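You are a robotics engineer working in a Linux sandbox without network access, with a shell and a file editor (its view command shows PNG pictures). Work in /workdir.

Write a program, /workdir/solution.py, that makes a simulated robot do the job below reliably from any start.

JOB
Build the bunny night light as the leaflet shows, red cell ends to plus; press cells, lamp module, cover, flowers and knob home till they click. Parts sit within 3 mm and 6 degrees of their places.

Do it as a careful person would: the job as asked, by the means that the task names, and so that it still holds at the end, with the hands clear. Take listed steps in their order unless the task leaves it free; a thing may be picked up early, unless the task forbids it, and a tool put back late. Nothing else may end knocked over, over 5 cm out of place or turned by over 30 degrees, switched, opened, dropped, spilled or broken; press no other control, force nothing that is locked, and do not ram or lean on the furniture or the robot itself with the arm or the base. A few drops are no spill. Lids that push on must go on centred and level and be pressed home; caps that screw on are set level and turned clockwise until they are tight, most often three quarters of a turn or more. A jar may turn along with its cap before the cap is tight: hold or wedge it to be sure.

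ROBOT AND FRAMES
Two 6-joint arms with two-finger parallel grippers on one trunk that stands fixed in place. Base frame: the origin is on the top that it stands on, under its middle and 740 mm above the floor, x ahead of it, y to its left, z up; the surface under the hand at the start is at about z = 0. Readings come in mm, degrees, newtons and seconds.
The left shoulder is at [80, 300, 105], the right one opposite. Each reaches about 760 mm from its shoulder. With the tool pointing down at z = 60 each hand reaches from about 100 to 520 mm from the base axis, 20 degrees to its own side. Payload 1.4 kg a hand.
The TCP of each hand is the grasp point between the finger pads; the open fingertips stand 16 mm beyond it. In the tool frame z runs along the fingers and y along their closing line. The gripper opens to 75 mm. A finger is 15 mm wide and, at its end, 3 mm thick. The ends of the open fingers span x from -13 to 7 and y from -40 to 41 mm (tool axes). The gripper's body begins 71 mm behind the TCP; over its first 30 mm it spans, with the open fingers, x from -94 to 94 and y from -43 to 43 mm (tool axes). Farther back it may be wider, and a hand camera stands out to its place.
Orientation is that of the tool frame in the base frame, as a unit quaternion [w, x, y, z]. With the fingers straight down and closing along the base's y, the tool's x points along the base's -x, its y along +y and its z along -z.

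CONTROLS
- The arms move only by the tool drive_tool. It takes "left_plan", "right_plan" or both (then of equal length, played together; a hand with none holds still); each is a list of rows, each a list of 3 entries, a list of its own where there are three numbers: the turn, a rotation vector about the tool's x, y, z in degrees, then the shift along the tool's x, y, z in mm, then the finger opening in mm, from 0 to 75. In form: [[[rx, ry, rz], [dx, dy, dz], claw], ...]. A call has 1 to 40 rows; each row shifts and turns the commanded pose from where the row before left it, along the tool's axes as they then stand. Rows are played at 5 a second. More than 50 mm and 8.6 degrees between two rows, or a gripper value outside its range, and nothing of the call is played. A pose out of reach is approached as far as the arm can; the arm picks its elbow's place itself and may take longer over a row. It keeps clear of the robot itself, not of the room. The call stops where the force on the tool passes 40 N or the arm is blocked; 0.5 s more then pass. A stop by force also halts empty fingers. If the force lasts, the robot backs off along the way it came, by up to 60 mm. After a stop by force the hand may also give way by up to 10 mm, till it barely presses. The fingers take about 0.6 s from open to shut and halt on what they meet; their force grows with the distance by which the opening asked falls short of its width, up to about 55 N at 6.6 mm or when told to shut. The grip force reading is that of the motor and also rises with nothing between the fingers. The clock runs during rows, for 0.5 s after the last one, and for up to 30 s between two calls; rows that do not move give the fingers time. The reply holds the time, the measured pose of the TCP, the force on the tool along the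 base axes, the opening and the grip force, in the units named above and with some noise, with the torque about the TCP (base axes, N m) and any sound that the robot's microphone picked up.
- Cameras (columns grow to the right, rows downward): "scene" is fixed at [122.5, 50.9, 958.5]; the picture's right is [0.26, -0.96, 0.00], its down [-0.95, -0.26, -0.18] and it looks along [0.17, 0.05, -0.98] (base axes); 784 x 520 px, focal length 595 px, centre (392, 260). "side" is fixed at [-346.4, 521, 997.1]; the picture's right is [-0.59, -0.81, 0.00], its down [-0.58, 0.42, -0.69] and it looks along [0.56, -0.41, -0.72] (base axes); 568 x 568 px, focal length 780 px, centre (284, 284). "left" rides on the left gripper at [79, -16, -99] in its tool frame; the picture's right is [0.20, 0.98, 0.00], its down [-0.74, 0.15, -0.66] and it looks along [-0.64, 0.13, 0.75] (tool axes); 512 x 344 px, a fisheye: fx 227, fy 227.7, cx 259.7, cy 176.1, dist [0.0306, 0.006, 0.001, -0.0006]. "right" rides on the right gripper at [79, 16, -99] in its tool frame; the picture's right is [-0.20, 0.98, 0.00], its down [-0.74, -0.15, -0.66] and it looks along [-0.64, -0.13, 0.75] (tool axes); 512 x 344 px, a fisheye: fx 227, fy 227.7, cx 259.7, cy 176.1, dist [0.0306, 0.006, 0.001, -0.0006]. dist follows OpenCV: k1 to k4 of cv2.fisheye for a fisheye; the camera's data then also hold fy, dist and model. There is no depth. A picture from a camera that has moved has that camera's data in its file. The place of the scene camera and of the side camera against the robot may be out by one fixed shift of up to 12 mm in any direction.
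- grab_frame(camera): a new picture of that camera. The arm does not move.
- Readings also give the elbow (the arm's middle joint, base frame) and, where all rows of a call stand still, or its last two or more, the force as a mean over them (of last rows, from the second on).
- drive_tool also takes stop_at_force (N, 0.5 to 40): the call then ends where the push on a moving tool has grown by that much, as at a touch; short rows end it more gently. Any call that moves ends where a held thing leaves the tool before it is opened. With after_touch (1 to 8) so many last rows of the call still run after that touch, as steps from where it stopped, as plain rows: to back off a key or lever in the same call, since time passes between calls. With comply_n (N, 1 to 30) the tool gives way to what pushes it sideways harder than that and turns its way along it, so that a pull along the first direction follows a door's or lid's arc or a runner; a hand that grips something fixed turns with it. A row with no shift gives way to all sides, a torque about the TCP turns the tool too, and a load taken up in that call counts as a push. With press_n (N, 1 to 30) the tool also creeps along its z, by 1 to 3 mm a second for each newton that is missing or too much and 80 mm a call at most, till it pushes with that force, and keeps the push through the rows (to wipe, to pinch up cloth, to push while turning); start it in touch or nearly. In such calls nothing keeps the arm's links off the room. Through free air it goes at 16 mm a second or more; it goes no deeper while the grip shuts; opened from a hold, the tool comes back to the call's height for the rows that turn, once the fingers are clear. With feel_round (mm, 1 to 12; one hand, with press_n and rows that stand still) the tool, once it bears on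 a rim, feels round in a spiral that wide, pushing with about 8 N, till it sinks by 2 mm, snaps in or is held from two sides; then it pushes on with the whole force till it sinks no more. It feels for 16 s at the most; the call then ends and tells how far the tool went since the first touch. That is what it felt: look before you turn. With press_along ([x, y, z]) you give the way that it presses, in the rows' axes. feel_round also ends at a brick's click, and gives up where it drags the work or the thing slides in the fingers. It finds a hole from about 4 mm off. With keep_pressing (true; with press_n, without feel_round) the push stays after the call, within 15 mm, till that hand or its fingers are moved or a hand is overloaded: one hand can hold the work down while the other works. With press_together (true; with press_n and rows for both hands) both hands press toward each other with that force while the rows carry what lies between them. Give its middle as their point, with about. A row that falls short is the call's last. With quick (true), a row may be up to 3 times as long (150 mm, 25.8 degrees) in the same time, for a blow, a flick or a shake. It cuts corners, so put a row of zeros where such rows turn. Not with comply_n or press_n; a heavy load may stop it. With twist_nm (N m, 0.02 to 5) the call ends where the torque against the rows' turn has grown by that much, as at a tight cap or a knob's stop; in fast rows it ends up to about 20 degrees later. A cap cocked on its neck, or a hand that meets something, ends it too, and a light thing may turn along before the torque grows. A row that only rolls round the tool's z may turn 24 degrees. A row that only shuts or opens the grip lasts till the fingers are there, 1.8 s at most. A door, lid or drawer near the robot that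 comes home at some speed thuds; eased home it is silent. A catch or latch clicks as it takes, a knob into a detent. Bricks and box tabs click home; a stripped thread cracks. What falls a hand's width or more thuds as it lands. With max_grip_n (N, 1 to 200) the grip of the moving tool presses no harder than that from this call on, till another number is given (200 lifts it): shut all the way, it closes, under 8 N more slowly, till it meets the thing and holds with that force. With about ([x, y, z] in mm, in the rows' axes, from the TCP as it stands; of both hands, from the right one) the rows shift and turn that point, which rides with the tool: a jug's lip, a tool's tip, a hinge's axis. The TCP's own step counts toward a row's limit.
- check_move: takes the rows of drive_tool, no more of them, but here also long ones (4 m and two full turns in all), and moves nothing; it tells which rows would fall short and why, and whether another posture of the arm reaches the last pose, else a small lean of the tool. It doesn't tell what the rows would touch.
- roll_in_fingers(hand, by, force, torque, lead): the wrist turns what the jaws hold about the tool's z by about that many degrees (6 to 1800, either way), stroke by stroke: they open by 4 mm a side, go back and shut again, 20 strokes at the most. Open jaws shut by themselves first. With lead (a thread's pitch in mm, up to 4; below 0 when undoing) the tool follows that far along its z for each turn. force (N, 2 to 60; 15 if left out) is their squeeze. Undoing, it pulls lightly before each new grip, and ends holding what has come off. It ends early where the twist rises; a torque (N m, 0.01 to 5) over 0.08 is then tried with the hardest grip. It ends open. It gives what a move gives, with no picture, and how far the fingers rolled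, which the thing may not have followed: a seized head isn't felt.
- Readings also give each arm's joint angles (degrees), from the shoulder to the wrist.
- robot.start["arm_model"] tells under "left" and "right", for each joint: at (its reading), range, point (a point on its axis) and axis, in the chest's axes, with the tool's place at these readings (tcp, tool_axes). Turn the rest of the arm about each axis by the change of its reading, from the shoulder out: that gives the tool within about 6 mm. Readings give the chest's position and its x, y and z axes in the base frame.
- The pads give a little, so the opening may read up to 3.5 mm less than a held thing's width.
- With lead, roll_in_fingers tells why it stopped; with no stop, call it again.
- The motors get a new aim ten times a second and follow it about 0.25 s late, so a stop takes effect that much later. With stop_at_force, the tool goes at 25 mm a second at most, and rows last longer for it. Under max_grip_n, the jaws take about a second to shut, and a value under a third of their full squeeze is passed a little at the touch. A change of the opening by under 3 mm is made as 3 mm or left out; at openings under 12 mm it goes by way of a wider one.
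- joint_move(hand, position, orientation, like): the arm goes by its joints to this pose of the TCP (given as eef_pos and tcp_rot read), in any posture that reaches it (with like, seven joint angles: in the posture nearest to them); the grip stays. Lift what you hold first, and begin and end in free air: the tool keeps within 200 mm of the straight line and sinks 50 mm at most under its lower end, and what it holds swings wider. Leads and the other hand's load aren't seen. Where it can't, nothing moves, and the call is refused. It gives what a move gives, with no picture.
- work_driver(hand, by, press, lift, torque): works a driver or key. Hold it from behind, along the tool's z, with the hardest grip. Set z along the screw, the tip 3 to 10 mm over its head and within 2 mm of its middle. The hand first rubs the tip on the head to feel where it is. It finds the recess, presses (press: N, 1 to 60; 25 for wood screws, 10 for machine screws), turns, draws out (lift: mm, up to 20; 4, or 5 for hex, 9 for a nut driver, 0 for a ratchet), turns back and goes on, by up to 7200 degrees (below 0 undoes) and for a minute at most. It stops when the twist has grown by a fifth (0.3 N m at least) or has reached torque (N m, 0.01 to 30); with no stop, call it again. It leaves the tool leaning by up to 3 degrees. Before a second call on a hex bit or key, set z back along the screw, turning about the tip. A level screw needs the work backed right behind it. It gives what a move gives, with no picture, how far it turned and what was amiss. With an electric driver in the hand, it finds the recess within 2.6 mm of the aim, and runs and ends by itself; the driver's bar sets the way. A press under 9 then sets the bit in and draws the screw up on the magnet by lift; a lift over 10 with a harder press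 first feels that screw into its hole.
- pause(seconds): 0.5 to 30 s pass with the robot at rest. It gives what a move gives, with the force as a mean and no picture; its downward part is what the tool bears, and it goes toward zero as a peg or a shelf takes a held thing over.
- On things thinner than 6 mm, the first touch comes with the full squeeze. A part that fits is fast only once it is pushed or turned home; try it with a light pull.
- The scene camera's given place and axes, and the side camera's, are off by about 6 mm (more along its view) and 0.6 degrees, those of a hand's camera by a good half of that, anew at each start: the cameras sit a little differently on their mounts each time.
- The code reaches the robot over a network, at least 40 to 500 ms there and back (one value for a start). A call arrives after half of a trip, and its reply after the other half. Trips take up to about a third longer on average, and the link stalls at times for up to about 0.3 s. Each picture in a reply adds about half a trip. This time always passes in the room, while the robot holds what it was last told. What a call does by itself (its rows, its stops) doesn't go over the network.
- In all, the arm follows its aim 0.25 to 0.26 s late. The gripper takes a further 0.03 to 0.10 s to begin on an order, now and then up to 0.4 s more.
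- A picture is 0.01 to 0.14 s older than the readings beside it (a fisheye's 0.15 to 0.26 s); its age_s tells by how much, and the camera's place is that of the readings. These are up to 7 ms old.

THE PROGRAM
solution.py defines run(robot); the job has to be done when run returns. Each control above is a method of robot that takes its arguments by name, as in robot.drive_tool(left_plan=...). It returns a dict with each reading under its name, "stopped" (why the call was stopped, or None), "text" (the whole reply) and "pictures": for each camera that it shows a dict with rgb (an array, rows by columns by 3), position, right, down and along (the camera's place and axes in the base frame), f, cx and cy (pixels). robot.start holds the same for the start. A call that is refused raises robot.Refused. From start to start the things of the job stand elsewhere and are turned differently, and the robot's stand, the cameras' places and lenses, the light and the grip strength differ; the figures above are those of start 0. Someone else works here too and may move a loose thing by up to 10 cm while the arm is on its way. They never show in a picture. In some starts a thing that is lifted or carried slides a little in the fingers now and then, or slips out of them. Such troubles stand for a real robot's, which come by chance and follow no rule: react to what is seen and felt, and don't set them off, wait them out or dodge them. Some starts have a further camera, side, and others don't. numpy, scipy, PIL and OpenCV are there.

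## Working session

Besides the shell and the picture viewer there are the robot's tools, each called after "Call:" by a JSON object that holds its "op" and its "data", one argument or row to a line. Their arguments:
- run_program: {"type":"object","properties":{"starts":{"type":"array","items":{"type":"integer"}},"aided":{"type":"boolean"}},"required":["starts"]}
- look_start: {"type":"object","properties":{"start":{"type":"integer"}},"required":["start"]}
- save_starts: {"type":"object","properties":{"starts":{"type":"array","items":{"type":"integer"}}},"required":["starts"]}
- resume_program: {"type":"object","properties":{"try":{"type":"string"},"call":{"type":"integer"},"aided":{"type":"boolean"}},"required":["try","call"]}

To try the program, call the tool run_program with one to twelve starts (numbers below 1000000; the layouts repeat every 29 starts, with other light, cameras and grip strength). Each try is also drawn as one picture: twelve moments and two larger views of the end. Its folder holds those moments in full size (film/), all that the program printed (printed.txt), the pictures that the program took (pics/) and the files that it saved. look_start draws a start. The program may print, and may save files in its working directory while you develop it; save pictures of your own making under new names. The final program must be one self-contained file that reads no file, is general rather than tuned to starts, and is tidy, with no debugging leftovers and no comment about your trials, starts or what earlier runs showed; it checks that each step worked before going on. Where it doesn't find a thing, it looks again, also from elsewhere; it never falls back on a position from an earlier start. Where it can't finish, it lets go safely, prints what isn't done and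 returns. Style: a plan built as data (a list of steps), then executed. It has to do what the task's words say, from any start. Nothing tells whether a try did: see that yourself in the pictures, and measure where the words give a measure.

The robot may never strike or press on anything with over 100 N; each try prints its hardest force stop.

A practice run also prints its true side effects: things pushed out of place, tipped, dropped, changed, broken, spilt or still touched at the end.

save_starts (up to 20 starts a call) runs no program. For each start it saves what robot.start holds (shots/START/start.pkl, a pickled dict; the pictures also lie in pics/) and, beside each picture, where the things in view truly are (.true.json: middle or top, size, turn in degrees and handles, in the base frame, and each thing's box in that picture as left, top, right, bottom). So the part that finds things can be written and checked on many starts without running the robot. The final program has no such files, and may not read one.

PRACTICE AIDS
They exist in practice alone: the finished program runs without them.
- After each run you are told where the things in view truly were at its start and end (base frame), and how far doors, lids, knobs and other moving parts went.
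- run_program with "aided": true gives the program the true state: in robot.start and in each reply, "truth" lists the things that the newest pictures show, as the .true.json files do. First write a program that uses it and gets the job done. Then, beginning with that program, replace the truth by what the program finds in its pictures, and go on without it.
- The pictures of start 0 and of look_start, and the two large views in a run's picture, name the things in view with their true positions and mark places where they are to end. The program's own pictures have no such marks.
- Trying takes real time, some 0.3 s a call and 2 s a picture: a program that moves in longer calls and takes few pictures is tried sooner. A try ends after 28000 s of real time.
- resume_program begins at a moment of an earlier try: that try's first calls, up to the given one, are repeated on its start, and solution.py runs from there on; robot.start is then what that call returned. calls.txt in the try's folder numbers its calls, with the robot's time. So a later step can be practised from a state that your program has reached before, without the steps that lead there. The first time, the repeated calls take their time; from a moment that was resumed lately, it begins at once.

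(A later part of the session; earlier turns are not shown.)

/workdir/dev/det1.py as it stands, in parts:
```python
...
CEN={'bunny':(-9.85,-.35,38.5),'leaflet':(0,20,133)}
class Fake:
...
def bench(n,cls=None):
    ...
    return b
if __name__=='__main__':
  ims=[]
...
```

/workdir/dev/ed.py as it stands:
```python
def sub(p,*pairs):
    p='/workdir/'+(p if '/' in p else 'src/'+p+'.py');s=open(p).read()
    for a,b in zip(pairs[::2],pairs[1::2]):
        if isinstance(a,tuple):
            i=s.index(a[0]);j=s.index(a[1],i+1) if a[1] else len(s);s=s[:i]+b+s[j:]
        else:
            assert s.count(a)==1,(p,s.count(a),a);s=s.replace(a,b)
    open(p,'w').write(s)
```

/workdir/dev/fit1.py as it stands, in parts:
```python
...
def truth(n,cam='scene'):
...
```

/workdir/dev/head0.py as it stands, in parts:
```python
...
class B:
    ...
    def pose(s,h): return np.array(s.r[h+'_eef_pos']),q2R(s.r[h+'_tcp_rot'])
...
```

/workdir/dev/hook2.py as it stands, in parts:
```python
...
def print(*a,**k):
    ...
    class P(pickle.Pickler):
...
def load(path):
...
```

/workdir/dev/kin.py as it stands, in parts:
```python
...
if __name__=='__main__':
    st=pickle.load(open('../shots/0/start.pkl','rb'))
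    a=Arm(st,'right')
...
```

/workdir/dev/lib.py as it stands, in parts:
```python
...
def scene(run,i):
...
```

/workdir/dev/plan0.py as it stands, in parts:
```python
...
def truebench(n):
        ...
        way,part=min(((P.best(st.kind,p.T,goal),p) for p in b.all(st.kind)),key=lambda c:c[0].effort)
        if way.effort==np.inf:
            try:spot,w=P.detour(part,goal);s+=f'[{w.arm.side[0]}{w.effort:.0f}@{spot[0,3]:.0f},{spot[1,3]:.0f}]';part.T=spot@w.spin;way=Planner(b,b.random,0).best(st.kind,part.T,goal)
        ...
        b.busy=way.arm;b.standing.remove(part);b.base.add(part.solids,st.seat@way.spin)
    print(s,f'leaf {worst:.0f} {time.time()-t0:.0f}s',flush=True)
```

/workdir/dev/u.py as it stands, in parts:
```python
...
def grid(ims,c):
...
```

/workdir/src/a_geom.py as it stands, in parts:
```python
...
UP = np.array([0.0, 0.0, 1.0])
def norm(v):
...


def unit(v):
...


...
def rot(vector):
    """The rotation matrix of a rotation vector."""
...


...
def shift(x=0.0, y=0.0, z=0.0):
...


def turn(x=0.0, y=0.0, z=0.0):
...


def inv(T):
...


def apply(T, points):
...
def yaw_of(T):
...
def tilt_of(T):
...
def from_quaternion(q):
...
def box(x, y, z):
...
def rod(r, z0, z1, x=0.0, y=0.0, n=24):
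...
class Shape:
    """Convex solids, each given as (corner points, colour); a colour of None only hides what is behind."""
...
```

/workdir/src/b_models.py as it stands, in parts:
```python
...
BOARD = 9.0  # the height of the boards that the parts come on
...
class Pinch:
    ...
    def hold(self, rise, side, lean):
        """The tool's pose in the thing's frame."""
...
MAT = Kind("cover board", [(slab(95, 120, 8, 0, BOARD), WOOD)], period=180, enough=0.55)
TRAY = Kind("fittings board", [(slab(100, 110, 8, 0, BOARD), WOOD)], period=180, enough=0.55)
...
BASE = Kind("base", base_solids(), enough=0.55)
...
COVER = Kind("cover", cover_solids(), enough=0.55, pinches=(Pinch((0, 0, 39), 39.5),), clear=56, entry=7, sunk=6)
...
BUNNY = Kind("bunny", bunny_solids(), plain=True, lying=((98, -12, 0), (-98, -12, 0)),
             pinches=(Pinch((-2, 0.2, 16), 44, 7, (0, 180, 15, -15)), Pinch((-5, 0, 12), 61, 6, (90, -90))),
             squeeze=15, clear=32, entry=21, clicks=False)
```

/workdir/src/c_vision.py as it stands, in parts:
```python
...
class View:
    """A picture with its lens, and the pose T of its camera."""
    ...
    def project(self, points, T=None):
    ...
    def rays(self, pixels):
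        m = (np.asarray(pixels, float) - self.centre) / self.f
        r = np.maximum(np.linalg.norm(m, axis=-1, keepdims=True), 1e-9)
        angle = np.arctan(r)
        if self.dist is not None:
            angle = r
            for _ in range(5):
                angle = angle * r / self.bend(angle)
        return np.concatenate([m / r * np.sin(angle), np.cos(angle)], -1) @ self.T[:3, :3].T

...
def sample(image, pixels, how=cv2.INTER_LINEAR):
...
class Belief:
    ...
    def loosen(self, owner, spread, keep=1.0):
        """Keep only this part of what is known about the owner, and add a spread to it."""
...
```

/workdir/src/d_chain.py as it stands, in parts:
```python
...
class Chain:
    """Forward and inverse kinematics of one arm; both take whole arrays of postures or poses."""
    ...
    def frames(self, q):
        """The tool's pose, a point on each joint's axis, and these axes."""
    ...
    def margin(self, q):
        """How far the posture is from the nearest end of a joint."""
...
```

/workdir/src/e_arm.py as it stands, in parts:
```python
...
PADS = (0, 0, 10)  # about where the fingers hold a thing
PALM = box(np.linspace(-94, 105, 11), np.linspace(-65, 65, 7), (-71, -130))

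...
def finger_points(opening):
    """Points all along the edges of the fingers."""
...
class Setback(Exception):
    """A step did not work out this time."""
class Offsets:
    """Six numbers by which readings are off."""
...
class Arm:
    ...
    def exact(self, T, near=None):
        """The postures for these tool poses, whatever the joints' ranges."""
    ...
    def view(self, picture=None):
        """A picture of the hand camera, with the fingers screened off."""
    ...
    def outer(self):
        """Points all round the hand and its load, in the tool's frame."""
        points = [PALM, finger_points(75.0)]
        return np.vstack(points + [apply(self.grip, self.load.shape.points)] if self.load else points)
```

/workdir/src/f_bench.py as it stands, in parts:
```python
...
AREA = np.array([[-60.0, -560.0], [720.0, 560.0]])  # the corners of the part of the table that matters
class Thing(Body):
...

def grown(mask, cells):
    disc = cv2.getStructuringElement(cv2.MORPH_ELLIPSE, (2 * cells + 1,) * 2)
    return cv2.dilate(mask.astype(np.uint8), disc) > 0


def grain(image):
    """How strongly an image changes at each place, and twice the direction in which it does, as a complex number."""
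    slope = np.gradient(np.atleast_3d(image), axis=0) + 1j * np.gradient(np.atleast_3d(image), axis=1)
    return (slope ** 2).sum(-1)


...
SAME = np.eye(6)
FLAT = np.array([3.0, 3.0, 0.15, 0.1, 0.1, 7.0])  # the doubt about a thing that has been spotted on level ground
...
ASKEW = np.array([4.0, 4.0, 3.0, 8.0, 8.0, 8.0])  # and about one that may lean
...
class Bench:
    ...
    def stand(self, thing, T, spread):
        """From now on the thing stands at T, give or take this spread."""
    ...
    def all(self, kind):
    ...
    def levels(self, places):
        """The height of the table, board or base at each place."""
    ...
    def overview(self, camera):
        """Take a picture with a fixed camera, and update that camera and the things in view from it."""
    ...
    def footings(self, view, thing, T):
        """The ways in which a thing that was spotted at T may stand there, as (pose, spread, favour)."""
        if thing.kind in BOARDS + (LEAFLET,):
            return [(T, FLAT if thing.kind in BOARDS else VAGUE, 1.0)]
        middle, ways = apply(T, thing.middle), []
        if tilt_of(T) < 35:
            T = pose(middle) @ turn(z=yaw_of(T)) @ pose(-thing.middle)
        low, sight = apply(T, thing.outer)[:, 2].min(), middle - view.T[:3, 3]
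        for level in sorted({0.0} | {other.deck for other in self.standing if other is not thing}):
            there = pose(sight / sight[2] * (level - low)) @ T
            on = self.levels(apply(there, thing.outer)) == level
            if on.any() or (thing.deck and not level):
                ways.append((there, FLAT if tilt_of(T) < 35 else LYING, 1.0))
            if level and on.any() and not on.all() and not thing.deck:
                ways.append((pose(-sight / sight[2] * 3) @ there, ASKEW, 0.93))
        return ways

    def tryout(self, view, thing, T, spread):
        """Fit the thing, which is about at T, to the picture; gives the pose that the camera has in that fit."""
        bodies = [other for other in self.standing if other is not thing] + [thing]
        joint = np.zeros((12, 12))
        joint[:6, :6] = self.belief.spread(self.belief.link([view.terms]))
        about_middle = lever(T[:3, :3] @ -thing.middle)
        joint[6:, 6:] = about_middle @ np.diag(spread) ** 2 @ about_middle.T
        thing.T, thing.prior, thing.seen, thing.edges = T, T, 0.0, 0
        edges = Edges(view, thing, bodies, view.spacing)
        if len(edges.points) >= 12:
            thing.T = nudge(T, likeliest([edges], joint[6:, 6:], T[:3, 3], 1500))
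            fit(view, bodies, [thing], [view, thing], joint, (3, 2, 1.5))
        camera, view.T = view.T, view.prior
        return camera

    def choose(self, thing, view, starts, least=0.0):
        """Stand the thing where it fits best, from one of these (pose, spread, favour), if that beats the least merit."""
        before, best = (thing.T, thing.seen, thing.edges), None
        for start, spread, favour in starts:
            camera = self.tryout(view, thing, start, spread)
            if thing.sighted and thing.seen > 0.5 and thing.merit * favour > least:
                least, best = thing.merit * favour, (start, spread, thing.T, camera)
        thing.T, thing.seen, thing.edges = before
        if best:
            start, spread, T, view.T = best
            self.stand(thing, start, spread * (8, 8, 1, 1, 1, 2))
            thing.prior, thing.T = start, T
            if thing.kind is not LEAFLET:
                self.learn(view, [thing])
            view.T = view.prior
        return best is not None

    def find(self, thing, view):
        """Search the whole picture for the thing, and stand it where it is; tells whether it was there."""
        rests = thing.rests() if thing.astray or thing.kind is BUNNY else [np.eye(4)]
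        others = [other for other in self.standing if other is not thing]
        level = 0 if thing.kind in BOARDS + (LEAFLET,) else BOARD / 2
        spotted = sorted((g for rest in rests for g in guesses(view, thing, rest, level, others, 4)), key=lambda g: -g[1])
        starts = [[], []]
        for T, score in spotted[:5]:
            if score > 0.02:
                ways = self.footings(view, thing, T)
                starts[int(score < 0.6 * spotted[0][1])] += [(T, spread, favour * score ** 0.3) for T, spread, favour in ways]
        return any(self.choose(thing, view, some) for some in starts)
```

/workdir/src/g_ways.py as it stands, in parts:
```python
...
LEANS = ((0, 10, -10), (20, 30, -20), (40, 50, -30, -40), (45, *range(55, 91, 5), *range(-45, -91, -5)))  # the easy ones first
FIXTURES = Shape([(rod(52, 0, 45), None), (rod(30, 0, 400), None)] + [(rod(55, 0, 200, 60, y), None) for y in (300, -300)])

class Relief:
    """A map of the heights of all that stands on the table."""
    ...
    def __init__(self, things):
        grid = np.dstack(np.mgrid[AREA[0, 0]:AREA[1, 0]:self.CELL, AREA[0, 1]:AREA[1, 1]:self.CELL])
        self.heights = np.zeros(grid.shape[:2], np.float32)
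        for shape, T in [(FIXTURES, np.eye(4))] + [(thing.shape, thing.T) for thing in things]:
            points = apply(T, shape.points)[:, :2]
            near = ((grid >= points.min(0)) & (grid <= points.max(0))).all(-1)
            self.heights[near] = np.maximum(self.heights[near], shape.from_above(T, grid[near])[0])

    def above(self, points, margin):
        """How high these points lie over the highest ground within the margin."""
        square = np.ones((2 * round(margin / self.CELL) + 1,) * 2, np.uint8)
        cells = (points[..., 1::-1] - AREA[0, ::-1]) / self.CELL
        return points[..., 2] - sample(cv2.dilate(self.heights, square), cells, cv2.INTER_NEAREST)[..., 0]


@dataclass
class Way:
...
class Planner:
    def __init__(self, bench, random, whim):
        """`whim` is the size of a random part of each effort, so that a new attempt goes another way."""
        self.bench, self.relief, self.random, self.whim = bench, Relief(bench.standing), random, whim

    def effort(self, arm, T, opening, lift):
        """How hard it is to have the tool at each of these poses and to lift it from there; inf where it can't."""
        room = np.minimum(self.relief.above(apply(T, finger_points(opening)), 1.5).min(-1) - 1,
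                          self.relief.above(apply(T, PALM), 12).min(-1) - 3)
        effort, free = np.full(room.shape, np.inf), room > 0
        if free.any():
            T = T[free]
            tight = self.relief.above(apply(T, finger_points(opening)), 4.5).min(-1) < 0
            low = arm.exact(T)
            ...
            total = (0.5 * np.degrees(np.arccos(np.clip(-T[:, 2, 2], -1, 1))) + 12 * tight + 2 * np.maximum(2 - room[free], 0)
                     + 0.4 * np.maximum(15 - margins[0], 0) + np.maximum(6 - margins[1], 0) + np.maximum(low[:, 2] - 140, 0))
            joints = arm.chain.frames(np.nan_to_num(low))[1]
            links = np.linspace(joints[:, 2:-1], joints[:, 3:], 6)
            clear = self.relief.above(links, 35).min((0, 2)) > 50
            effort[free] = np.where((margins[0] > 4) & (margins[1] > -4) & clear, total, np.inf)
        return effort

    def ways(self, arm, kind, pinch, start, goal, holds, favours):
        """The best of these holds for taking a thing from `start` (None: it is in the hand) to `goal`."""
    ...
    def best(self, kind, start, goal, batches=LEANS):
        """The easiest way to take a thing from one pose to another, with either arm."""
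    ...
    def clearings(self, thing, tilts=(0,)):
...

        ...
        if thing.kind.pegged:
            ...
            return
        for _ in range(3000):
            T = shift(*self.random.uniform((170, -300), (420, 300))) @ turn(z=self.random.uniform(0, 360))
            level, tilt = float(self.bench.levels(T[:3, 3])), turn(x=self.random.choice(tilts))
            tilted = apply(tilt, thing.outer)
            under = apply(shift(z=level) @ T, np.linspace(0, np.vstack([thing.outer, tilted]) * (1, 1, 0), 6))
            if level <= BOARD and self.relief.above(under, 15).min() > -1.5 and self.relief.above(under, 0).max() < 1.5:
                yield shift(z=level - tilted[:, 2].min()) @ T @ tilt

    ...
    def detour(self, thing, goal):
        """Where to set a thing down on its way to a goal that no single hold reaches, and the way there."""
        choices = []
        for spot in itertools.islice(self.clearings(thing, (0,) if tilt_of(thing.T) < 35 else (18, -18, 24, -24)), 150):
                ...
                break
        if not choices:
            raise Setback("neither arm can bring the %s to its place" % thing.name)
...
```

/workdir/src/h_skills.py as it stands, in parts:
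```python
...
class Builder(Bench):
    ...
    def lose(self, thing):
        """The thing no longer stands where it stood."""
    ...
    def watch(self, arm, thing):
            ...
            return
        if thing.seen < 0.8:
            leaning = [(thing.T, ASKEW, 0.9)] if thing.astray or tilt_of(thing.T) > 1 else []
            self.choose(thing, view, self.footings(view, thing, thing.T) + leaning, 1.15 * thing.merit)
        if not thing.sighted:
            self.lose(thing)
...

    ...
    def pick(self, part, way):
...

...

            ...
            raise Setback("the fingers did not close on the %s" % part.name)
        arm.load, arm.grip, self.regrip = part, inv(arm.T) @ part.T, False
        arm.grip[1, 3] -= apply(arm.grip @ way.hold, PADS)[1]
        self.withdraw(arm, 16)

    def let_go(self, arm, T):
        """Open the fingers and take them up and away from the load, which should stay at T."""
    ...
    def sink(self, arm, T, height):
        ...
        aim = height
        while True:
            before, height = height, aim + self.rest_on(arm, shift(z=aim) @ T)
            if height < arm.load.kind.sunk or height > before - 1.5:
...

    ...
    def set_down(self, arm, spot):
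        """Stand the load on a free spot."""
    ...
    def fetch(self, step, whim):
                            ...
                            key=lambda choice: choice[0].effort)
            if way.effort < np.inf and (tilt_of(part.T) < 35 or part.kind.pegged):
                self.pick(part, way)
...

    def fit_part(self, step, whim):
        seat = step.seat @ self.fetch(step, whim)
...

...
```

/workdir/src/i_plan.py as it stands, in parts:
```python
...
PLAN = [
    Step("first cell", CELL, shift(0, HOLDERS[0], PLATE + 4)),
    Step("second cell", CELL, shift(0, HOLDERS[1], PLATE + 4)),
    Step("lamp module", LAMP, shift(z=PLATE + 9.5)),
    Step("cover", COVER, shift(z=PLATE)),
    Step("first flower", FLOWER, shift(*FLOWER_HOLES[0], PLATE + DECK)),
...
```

View /workdir/dev/v.png

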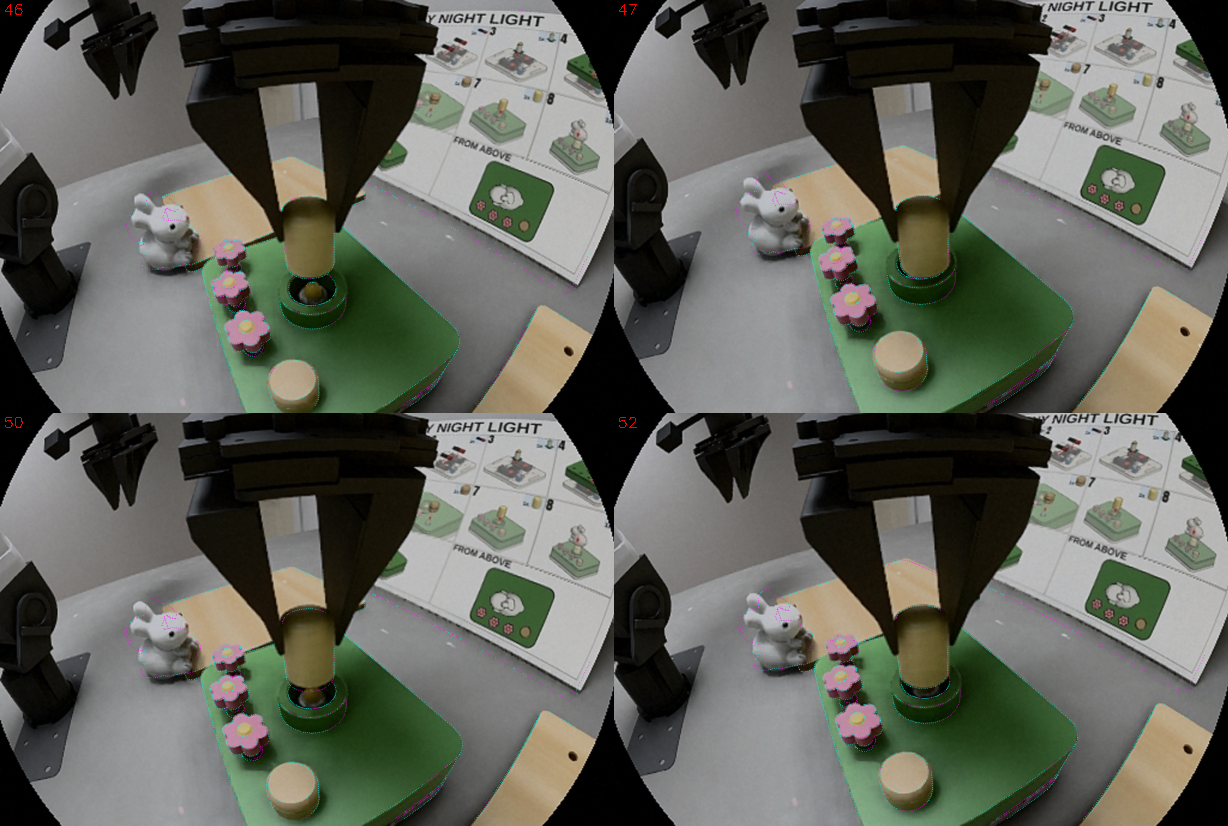

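```bash
cd /workdir/dev && cat > /tmp/p.py <<'EOF'
from ed import *
sub('f_bench',
'''            if level and on.any() and not on.all() and not thing.deck:
                ways.append((pose(-sight / sight[2] * 3) @ there, ASKEW, 0.93))
        return ways
''','''            if level and on.any() and not on.all() and not thing.deck:
                ways.append((self.propped(thing, there, sight) if tilt_of(T) < 35 else there, ASKEW, 0.97))
        return ways

    def propped(self, thing, T, sight):
        """How a thing that is seen along this line at T stands, with part of its sole on a board."""
        sole = np.linspace(0, thing.outer[thing.outer[:, 2] < 0.5], 12).reshape(-1, 3)
        middle, flat = apply(T, thing.middle), turn(z=yaw_of(T))
        for _ in range(3):
            ground = apply(T, sole)
            ground[:, 2] = self.levels(ground)
            if not 0 < np.ptp(ground[:, 2]) <= BOARD:
                break
            planes = ConvexHull(np.vstack([ground, ground - UP]), qhull_options="QJ").equations
            planes = planes[planes[:, 2] > 0.05]
            heights = -(planes[:, :2] @ middle[:2] + planes[:, 3]) / planes[:, 2]
            normal = planes[heights.argmin(), :3]
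            tilt = min(np.degrees(np.arccos(min(normal[2], 1))), 18)
            middle = middle + sight / sight[2] * (heights.min() + thing.middle[2] - middle[2])
            T = pose(middle, rot(unit(np.cross(UP, normal)) * tilt)) @ flat @ pose(-thing.middle)
        return T

    def reconsider(self, thing, view):
        """Where a thing fits the picture poorly, try the other ways in which it may stand there."""
        if thing.seen < 0.8:
            leaning = [(thing.T, ASKEW, 0.9)] if thing.astray or tilt_of(thing.T) > 1 else []
            self.choose(thing, view, self.footings(view, thing, thing.T) + leaning, 1.15 * thing.merit)
        if thing.kind is BUNNY and thing.seen < (0.8 if norm(thing.T[:3, 3] - view.T[:3, 3]) > 170 else 0.5):
            middle = apply(thing.T, thing.middle)
            turned = [pose(middle) @ turn(z=angle) @ pose(-middle) @ thing.T for angle in range(20, 360, 20)]
            self.choose(thing, view, [way for T in turned for way in self.footings(view, thing, T)], 1.08 * thing.merit)
''',
'''                least, best = thing.merit * favour, (start, spread, thing.T, camera)
''','''                least, best = thing.merit * favour, (start, spread, thing.T, camera)
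''',
'''        return any(self.choose(thing, view, some) for some in starts)''',
'''        found = any(self.choose(thing, view, some) for some in starts)
        if found and thing.kind is BUNNY:
            self.reconsider(thing, view)
        return found''')
sub('h_skills',('        if thing.seen < 0.8:','        if not thing.sighted'),'        self.reconsider(thing, view)\n')
sub('g_ways',
"+ np.maximum(low[:, 2] - 140, 0))","\n                     + np.maximum(low[:, 2] - 140, 0) + np.maximum(70 - low[:, 2], 0) ** 2 / 25)",
"np.maximum(6 - margins[1], 0) \n","np.maximum(6 - margins[1], 0)\n")
EOF
PYTHONPATH=. python /tmp/p.py; cat > bun7.py <<'EOF'
from det1 import *
def frombench(run,i):
    v,th,s=scene(run,i);b=Builder(Fake(pickle.load(open('../shots/0/start.pkl','rb'))))
    if s['cam'] in s['arms'] and s['arms'][s['cam']]['load']:
        h=th.pop();v.screens.append((Shape([(p,None) for p,_ in h.solids]),inv(v.T)@h.T))
    for t in th:b.stand(t,t.T,FLAT*.1)
    o=Offsets(b.belief,[.3,.3,.3,.05,.05,.05]);v.terms={o:SAME};return b,v,s
def rep(p,x):return f"{apply(p.T,CEN['bunny'])} y{yaw_of(p.T):.0f} t{tilt_of(p.T):.0f} s{p.seen:.2f} TRUE {x['centre']} {x['yaw']} {x['tilt']}"
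if __name__=='__main__':
  for a in sys.argv[1:]:
    t0=time.time()
    if ':' in a:
        run,i=a.split(':');b,v,s=frombench(run,int(i));x=truth(int(run.split('start')[1])%29)['shade'][0]
        if not b.standing:
            for k in(TRAY,MAT,BASE,COVER):b.belief.loosen(list(v.terms)[0],[3,3,3,.2,.2,.2]);b.find(Thing(k),v)
    else:
        b=bench(int(a));v=b.overview('scene');x=truth(int(a))['shade'][0]
        for k in(TRAY,MAT,BASE,COVER):b.find(Thing(k),v)
    b.standing=[t for t in b.standing if t.kind is not BUNNY];p=Thing(BUNNY);ok=b.find(p,v);print(a,ok,len(b.all(MAT)),rep(p,x),round(time.time()-t0),flush=True)
EOF
(python bun7.py 11 21 22 6 14 16 18 28 & python bun7.py 021_start50:{0,83,84,46,82}; wait)
```

```text
021_start50:0 True 1 [194.11 306.8   43.96] y155 t16 s0.82 TRUE [211.0, 298.0, 45.0] 154.0 16 6
11 True 1 [149.31 247.49  48.3 ] y176 t10 s0.85 TRUE [157.0, 248.0, 44.0] 174.0 11 6
21 True 1 [208.09 304.13  45.17] y153 t17 s0.86 TRUE [211.0, 298.0, 45.0] 154.0 16 7
021_start50:83 True 1 [210.43 299.41  44.77] y155 t15 s0.72 TRUE [211.0, 298.0, 45.0] 154.0 16 9
22 True 1 [329.01 363.97  43.62] y-89 t16 s0.86 TRUE [317.0, 367.0, 43.0] -90.0 17 13
021_start50:84 True 1 [209.4  298.06  45.69] y159 t22 s0.73 TRUE [211.0, 298.0, 45.0] 154.0 16 12
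021_start50:46 False 1 [-9.85 -0.35 38.5 ] y0 t0 s0.00 TRUE [211.0, 298.0, 45.0] 154.0 16 1
021_start50:82 False 1 [-9.85 -0.35 38.5 ] y0 t0 s0.00 TRUE [211.0, 298.0, 45.0] 154.0 16 3
6 True 1 [318.31 245.88  42.23] y160 t11 s0.88 TRUE [312.0, 249.0, 43.0] 160.0 11 5
14 True 1 [173.69 209.03  42.12] y155 t11 s0.87 TRUE [180.0, 197.0, 43.0] 154.0 11 6
16 True 1 [201.42 240.26  42.57] y123 t13 s0.89 TRUE [210.0, 252.0, 43.0] 122.0 13 6
18 True 1 [183.05 169.19  46.49] y68 t10 s0.93 TRUE [197.0, 175.0, 43.0] 68.0 11 8
28 True 1 [188.36 249.57  43.97] y76 t19 s0.95 TRUE [184.0, 237.0, 45.0] 77.0 20 6
```

```bash
cd /workdir/dev && cat > /tmp/p.py <<'EOF'
from ed import *
sub('g_ways',
'"""Where to set a thing down on its way to a goal that no single hold reaches, and the way there."""\n        choices = []',
'"""The whole effort of setting a thing down on its way to the goal, the spot for that, and the way there."""\n        choices = []',
('        if not choices:',''),'''        return min(choices, key=lambda choice: choice[0], default=(np.inf, None, None))
''')
sub('h_skills',
'''        while True:
            if not self.all(BASE)''','''        for _ in range(5):
            if not self.all(BASE)''',
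('            if way.effort < np.inf and (tilt_of','    def fit_part'),
'''            direct = way.effort if tilt_of(part.T) < 35 or part.kind.pegged else np.inf
            effort, spot, first_leg = planner.detour(part, goal) if direct > 55 else (np.inf, None, None)
            if effort + 15 < direct:
                self.pick(part, first_leg)
                self.set_down(first_leg.arm, spot @ first_leg.spin)
            elif direct < np.inf:
                self.pick(part, way)
                return way.spin
            else:
                self.lose(part)
                break
        raise Setback("neither arm can bring the %s to its place" % step.kind.name)

''')
sub('dev/plan0.py',('        if way.effort==np.inf:','        b.busy='),'''        if way.effort>55:
            e,spot,w=P.detour(part,goal)
            if e+15<way.effort:s+=f'[{w.arm.side[0]}{w.effort:.0f}]';part.T=spot@w.spin;way=Planner(b,b.random,0).best(st.kind,part.T,goal)
            elif way.effort==np.inf:s+='FAIL ';continue
        el=[way.arm.exact(T@way.hold)[2] for T in(part.T,goal@way.spin)];ln=np.degrees(np.arcsin((part.T@way.hold)[2,0]))
        s+=f'{st.kind.name[:2]}{way.arm.side[0].upper()}'+(f'{way.effort:.0f}({ln:.0f};{el[0]:.0f},{el[1]:.0f})' if way.effort>22 else '')+' '
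''',"f'leaf {worst:.0f} {time.time()-t0:.0f}s'","f'{time.time()-t0:.0f}s'")
EOF
PYTHONPATH=. python /tmp/p.py; (python plan0.py $(seq 0 2 28) & python plan0.py $(seq 1 2 27); wait) | sort -n
```

```text
 0 ceR ceR laR coL flR flR flR knR diR [l4]buL  8s
 1 ceR ceR laR coL flR24(-20;83,69) flR flR knR diR buL  5s
 2 ceR ceR laR coL flR flR flR knR diR buR  4s
 3 ceR ceR laR coL flR flR flR knR diR buL  4s
 4 ceR26(-20;117,66) ceR laR coL flR33(-20;77,55) flR flR knR diR buL  6s
 5 ceR ceR laR coL flR flR flR knR diR buR  4s
 6 ceL ceL laL coL26(-20;71,111) flL flL flR knR diR buL  5s
 7 ceR ceR laR coL flR flR flR knR diR buL  4s
 8 ceR ceR laR coL flL flR flR knR diR buL31(20;143,130)  5s
 9 ceR ceR laR FAIL flR flR flR knR diR buL  9s
10 ceR25(10;107,55) ceR laR coL flR flR flR knR diR buL  5s
11 ceR ceR laR coL flL22(-10;52,127) flR flR knR diR FAIL  19s
12 ceR ceR laR coL flR flR flR knR diR buL  4s
13 ceR ceR laR coL flR flR flR knR diR buL  4s
14 ceR ceR laR coL flR flR flR knR diR FAIL  16s
15 ceR23(-10;110,56) ceR laR coL flR24(-20;73,68) flR flR knR diR buL  4s
16 ceR23(-10;113,56) ceR laR coL flR26(-20;82,62) flR flR knR diR FAIL  19s
17 ceR ceR laR coL flR flR flR knR diR buL  5s
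18 ceR ceR laR coL flR flR flR knR diR buR33(-20;67,82)  4s
19 ceL ceL laR coL flL flR flR knR diR [l14]buL  7s
20 ceR25(-20;118,72) ceR laR coL flL flR24(-20;90,72) flR knR diR buL  5s
21 ceR39(-30;112,66) ceR28(-20;92,61) laL coL flL flR34(-30;92,69) flR22(-20;84,63) knR diL29(20;62,109) FAIL  21s
22 ceR ceR laR coL flR flR flR knR diR buL  4s
23 ceR ceR laR coL flR flR flR knR diR buL  4s
24 ceR ceR laR coL flR flR flR knR diR buL  5s
25 ceR ceR laR coL flR flR flR knR diR buL  5s
26 ceR ceR laR coL flR flR flR knR diR buL  4s
27 ceR ceR laR coL flR flR flR knR diR buR  4s
28 ceL ceL laR coL flL flR flR knR diR buL  5s
```

```bash
cd /workdir/dev && cat > plan3.py <<'EOF'
from plan0 import *
def why(P,arm,T,op):
    f=P.relief.above(apply(T,finger_points(op)),1.5).min()-1;p=P.relief.above(apply(T,PALM),12).min()-3
    q=arm.exact(T);m=arm.chain.margin(q);m2=arm.chain.margin(arm.exact(shift(z=20)@T,np.nan_to_num(q)))
    j=arm.chain.frames(np.nan_to_num(q))[1];c=P.relief.above(np.linspace(j[2:-1],j[3:],6),35).min()
    jj=np.minimum(q-arm.chain.range[:,0],arm.chain.range[:,1]-q)
    return (('f' if f<=0 else '')+('p' if p<=0 else '')+('N' if m<-170 else ''.join(str(k+1) for k in range(6) if jj[k]<=4))+('u' if m>4 and m2<=-4 else '')+('c' if c<=50 and m>-170 else '')) or 'OK'
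if __name__=='__main__':
  for n in(11,14,16,21):
    b=bench(n,Builder);v=b.overview('scene')
    for th in b.loose:
        if th.kind in(TRAY,MAT,BASE,BUNNY):b.find(th,v)
    p=b.all(BUNNY)[0];P=Planner(b,b.random,0);pin=BUNNY.pinches[0];print(n,p.T[:3,3],yaw_of(p.T),p.T[:3,2],'base',b.base.T[:2,3],yaw_of(b.base.T))
    for side in pin.sides:print('  ',side,' '.join(f'{why(P,b.arms["left"],p.T@pin.hold(0,side,l),pin.opening):5}' for l in range(-50,51,10)),'|',' '.join(f'{why(P,b.arms["right"],p.T@pin.hold(0,side,l),pin.opening):3}' for l in range(-50,51,10)))
  b,t=truebench(9);p=b.all(COVER)[0];print(t['cover'],t['leaflet'],t['base']);P=Planner(b,b.random,0);pin=COVER.pinches[0]
  for l in(-20,0,20,40):print(' '.join(f'{why(P,b.arms["left"],p.T@pin.hold(0,s,l),pin.opening):3}' for s in pin.sides))
EOF
python plan3.py
```

```text
11 [146.27 247.     8.66] 175.9521776917374 [-0.17  0.02  0.99] base [238.61 105.98] -91.35412682068818
   0 fp1c  fp1c  fp1c  fp246c fp6c  fp6c  fp6c  fp6c  fp6   p6    46    | fpN fpN fpN fpN fpN fpN fpN fpN fpN pN  N  
   180 p     p     p     p     p     p     pc    pc    fpc   fp24c fp146c | pN  pN  pN  pN  pN  pN  pN  pN  fpN fpN fpN
   15 fp1c  fp1c  fp1c  fp246c fpN   fp6c  fp6c  fp6c  fp6   fp6   p46   | fpc fpc fpN fpN fpN fpN fpN fpN fpN fpN pN 
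   -15 fp1c  fp1c  fp1c  fp246c fp24c fp6c  fp6c  fp6c  p6    p6    p46   | fpN fpN fpN fpN fpN fpN fpN fpN pN  pN  pN 
14 [170.89 211.59   8.38] 154.70985995616445 [-0.18 -0.02  0.98] base [278.18  60.72] -90.43029562195237
   0 fp13c p13c  p24c  p6c   p6c   p6c   p6    p6    6     p6    p46   | fpN pN  pN  pN  pN  pN  pN  p   OK  p   p  
   180 p     OK    p     p     p     p     p     p     pc    pc    p246c | p   OK  p   p   p   p   pN  pN  pN  pN  pN 
   15 fp1c  fp1c  fp24c fp6c  fp6c  p6c   p6    p6    p6    6     p46   | fpN fpN fpN fpN fpN pN  pN  pN  pN  N   pN 
   -15 fp13c p13c  p24c  p6c   p6c   p6c   p6    p6    6     p6    p46   | fpN pN  pN  pN  pN  pN  pN  p   OK  p   p  
16 [204.8  249.78   3.88] 123.37827922920934 [-0.23 -0.03  0.97] base [284.65  77.09] -91.07480495083985
   0 fpN   pN    fp6c  p6c   p6c   p6c   p6    p6    p6    p6    p46   | fpN pN  fpN pN  pN  pN  pN  pN  p   p   p  
   180 p     OK    p     p     p     p     p     pc    pc    pc    pc    | p6  6   p6  p6  p6  pN  pN  pN  pN  pN  pN 
   15 fpN   pN    p36c  p6c   p6c   p6c   p6    p6    6     p6    p46   | fpN pN  pN  pN  pN  pN  pN  pN  u   p   p  
   -15 fpN   pN    pN    p6c   p6c   p6c   p6    p6    p6    p6    p46   | fpN pN  pN  pN  pN  pN  pN  pu  p   p   p  
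21 [210.51 309.17   6.04] 153.92886919128196 [-0.29 -0.02  0.96] base [300.4  156.35] -91.02640388915101
   0 fpN   fpN   fpN   fp6c  p6c   p6c   p6    p6    p6    6     p6    | fpN fpN fpN fpN pN  pN  pN  pN  pN  N   pN 
   180 p     p     p     p     p     p     p     pc    pc    pc    pc    | pN  pN  pN  pN  pN  pN  pN  pN  pN  pN  pN 
   15 fp246c pN    pN    p6c   p6c   p6c   p6    p6    6     6     6     | fpN pN  pN  pN  pN  pN  pN  pN  N   N   N  
   -15 fpN   fpN   fpN   fp6c  fp6c  p6c   p6    p6    p6    p6    p6    | fpN fpN fpN fpN fpN pN  pN  pN  pN  pN  pN 
[{'name': 'green lamp cover', 'centre': [396.0, 243.0, 32.0], 'size': [148.0, 118.0, 46.0], 'yaw': 97.0, 'tilt': 0, 'foot_top_z': [9.0, 55.0]}] [{'name': 'night light leaflet', 'centre': [588.0, -4.0, 133.0], 'size': [420.0, 193.0, 265.0], 'yaw': -87.0, 'tilt': 0, 'foot_top_z': [0.0, 265.0], 'box': [303, 117, 529, 423]}] [{'name': 'night light base', 'centre': [293.0, 50.0, 29.0], 'size': [150.0, 120.0, 58.0], 'yaw': -81.0, 'tilt': 0, 'foot_top_z': [0.0, 58.0], 'box': [438, -47, 520, 82]}]
f6  f6  f6  f6  f6  f6  f6  f6  f6  f6  f6  fN  f   f   f4  f4  f4  f4  f4  f4  f4  f   f   f  
6   6   6   6   6   6   6   6   6   6   6   6   OK  OK  OK  OK  OK  OK  OK  OK  OK  OK  OK  OK 
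f6  f6  f6  fp46 f46 f46 f46 f46 f6  f6  f6  f6  f   f   f   f   fp  f   f   fp  f   f   f   f  
f46 f46 fp46 fp46 fp46 fp46 fp46 f46 f46 f46 f46 f6  f   f   f   fp  fp  fp  fp  fp  fp  f   f   f  
```

```bash
cd /workdir/dev && cat > hand.py <<'EOF'
from det1 import *
ims=[]
for n,cam,h in((0,'side','left'),(0,'side','right'),(0,'scene','left'),(0,'scene','right')):
    st=pickle.load(open(f'../shots/{n}/start.pkl','rb'));v=View(st['pictures'][cam]);T=pose(st[h+'_eef_pos'],from_quaternion(st[h+'_tcp_rot']))
    c=v.project(apply(T,(0,0,-80)));k=4;w=170*v.f[0]/norm(apply(T,(0,0,-80))-v.T[:3,3]);im=up(np.clip((v.rgb/255)**.55*255,0,255).astype('u1'),k)
    for p in np.linspace(*Shape([(PALM,None)]).ends.transpose(1,0,2),25).reshape(-1,3):cv2.circle(im,tuple((v.project(p)*k).astype(int)),1,(255,0,0),-1)
    x0,y0=np.maximum(c-w,0).astype(int);im=im[y0*k:int(y0+2*w)*k,x0*k:int(x0+2*w)*k];ims.append(cv2.resize(im,(400,400),interpolation=cv2.INTER_AREA))
print(Chain(st,'left').frames(Chain(st,'left').home)[1],Chain(st,'left').tool)
for run,i in(('021_start50',50),('021_start50',64),('021_start50',38),('020',16)):
    v,th,s=scene(run,i);a=s['arms']['left' if s['cam']=='right' else 'right'];T=a['T'];k=5;im=up(np.clip((v.rgb/255)**.55*255,0,255).astype('u1'),k)
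    for p in np.linspace(*Shape([(PALM,None)]).ends.transpose(1,0,2),25).reshape(-1,3):cv2.circle(im,tuple((v.project(apply(T,p))*k).astype(int)),1,(255,0,0),-1)
    for p in FIXTURES.points:cv2.circle(im,tuple((v.project(p)*k).astype(int)),3,(0,0,255),-1)
    im=im[::-1,::-1];im=im[:1250,:1250] if run!='020' else im[:1250,-1250:];ims.append(cv2.resize(im,(400,400),interpolation=cv2.INTER_AREA))
sv(grid(ims,4))
EOF
sed -i 's/(v.project(p)\*k).astype(int)),1,(255,0,0)/(v.project(apply(T,p))*k).astype(int)),1,(255,0,0)/' hand.py; python hand.py
```

```text
[[ 59.9 300.2  63.9]
 [ 79.9 300.  104.8]
 [192.7 298.9 343.5]
 [444.9 296.4 346.5]
 [483.3 296.1 271.9]
 [443.2 296.2 237.2]] [[ -1.     0.    -0.02 397.2 ]
 [  0.     1.    -0.01 295.1 ]
 [  0.02  -0.01  -1.   106.9 ]
 [  0.     0.     0.     1.  ]]
```

View /workdir/dev/v.png

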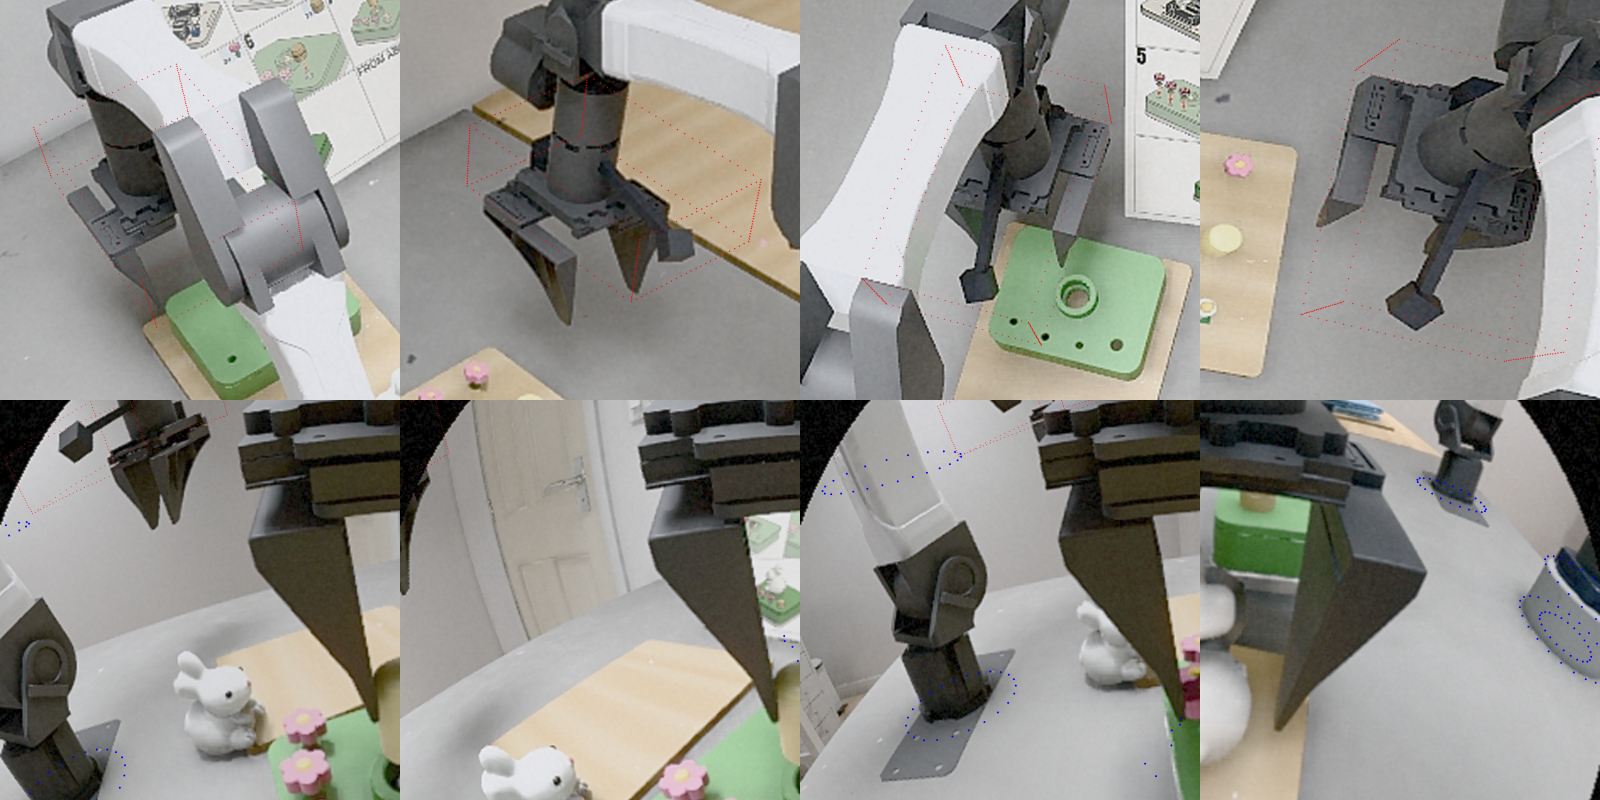

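```bash
cd /workdir/dev && cat > /tmp/p.py <<'EOF'
from ed import *
sub('e_arm','PALM = box(np.linspace(-94, 105, 11), np.linspace(-65, 65, 7), (-71, -130))','PALM = box(np.linspace(-94, 8, 6), np.linspace(-62, 62, 7), (-71, -110))',
'''.T, False

    def hear''','''.T, False
        lens = box((-15, 15), (-15, 15), (-15, 15)) + self.mount[:3, 3] - 10 * self.mount[:3, 2]
        self.palm = np.vstack([PALM, lens, lens - (35, 0, 5)])  # with the camera and its stalk

    def hear''',
'points = [PALM, finger_points(75.0)]','points = [self.palm, finger_points(75.0)]')
sub('g_ways','rod(55, 0, 200, 60, y)','rod(38, 0, 135, 62, y)','apply(T, PALM)','apply(T, arm.palm)',
'''            clear = self.relief.above(links, 35).min((0, 2)) > 50
''','''            upper = np.linspace(joints[:, 1:2], joints[:, 2:3], 10)
            clear = ((self.relief.above(links, 35).min((0, 2)) > 50)
                     & (np.linalg.norm(apply(T, arm.palm) - upper, axis=-1).min((0, 2)) > 52))
''',
'''    def __init__(self, bench, random, whim):
        """`whim` is the size of a random part of each effort, so that a new attempt goes another way."""
        self.bench, self.relief, self.random, self.whim = bench, Relief(bench.standing), random, whim
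''','''    def __init__(self, bench, random, whim):
        """`whim` is the size of a random part of each effort, so that a new attempt goes another way."""
        self.bench, self.relief, self.random, self.whim = bench, Relief(bench.standing), random, whim
''',
'''            return
        for _ in range(3000):
            T = shift(*self.random.uniform((170, -300), (420, 300)))''','''            return
        relief = Relief([other for other in self.bench.standing if other is not thing])
        for _ in range(6000):
            T = shift(*self.random.uniform((170, -380), (440, 380)))''',
"self.relief.above(under, 15).min() > -1.5 and self.relief.above(under, 0).max() < 1.5","relief.above(under, 15).min() > -1.5 and relief.above(under, 0).max() < 1.5",
'''        self.heights = np.zeros(grid.shape[:2], np.float32)
''','''        self.heights, self.widened = np.zeros(grid.shape[:2], np.float32), {}
''',
('        square = np.ones','@dataclass'),'''        if margin not in self.widened:
            self.widened[margin] = cv2.dilate(self.heights, disc(round(margin / self.CELL)))
        cells = (points[..., 1::-1] - AREA[0, ::-1]) / self.CELL
        return points[..., 2] - sample(self.widened[margin], cells, cv2.INTER_NEAREST)[..., 0]


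''')
sub('f_bench',('def grown','def grain'),'''def disc(cells):
    return cv2.getStructuringElement(cv2.MORPH_ELLIPSE, (2 * cells + 1,) * 2)


def grown(mask, cells):
    return cv2.dilate(mask.astype(np.uint8), disc(cells)) > 0


''')
sub('dev/plan3.py','apply(T,PALM)','apply(T,arm.palm)',"    jj=","    c=min(c,np.linalg.norm(apply(T,arm.palm)-np.linspace(j[1:2],j[2:3],10),axis=-1).min()-2)\n    jj=",
"for side in pin.sides:print(","w=P.best(BUNNY,p.T,b.base.T@PLAN[-1].seat);print('direct',w.effort,'detour',P.detour(p,b.base.T@PLAN[-1].seat)[0])\n    for side in pin.sides[:2]:print(",
("  b,t=truebench(9)",""),"")
EOF
PYTHONPATH=. python /tmp/p.py; (python plan3.py & python plan0.py 9 19 0; wait)
```

```text
 9 ceR ceR laR [l57]coR flR flR flR knR diR buL  8s
19 ceL ceL laR coL flL flR flR knR diR [l4]buL  6s
 0 ceR ceR laR coL flR flR flR knR diR buL  4s
11 [146.27 247.     8.66] 175.9521776917374 [-0.17  0.02  0.99] base [238.61 105.98] -91.35412682068818
direct inf detour 48.06768753155364
   0 fp1c  fp1c  fp1c  fp246c fp6c  fp6c  fp6c  p6c   p6c   6c    46    | fpN fpN fpN fpN fpN fpN fpN pN  pN  N   N  
   180 OK    c     c     c     c     c     pc    pc    pc    p24c  fp146c | N   N   N   pN  pN  pN  pN  pN  pN  pN  fpN
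14 [170.89 211.59   8.38] 154.70985995616445 [-0.18 -0.02  0.98] base [278.18  60.72] -90.43029562195237
direct inf detour 42.729506312965796
   0 fp13c p13c  p24c  p6c   p6c   p6c   p6c   6c    6     6     46    | fpN pN  pN  pN  pN  pN  pN  OK  OK  OK  OK 
   180 p     OK    OK    OK    OK    c     pc    pc    pc    pc    p246c | p   OK  OK  OK  p   p   pN  pN  pN  pN  pN 
16 [204.8  249.78   3.88] 123.37827922920934 [-0.23 -0.03  0.97] base [284.65  77.09] -91.07480495083985
direct 45.3783417091764 detour 36.27041921215903
   0 fpN   pN    p6c   p6c   p6c   p6c   p6c   6c    6     6     46    | fpN pN  pN  pN  pN  pN  pN  N   OK  OK  p  
   180 p     OK    OK    c     pc    pc    pc    pc    pc    pc    pc    | p6  6   6   6   6   N   N   N   pN  pN  pN 
21 [210.51 309.17   6.04] 153.92886919128196 [-0.29 -0.02  0.96] base [300.4  156.35] -91.02640388915101
direct 37.36529362390197 detour 44.484829963235185
   0 fpN   fpN   pN    p6c   p6c   p6c   p6c   p6c   6c    6     6     | fpN fpN pN  pN  pN  pN  pN  pN  N   N   N  
   180 OK    OK    c     pc    pc    pc    pc    pc    pc    pc    pc    | N   N   N   N   N   N   N   N   pN  pN  pN 
```

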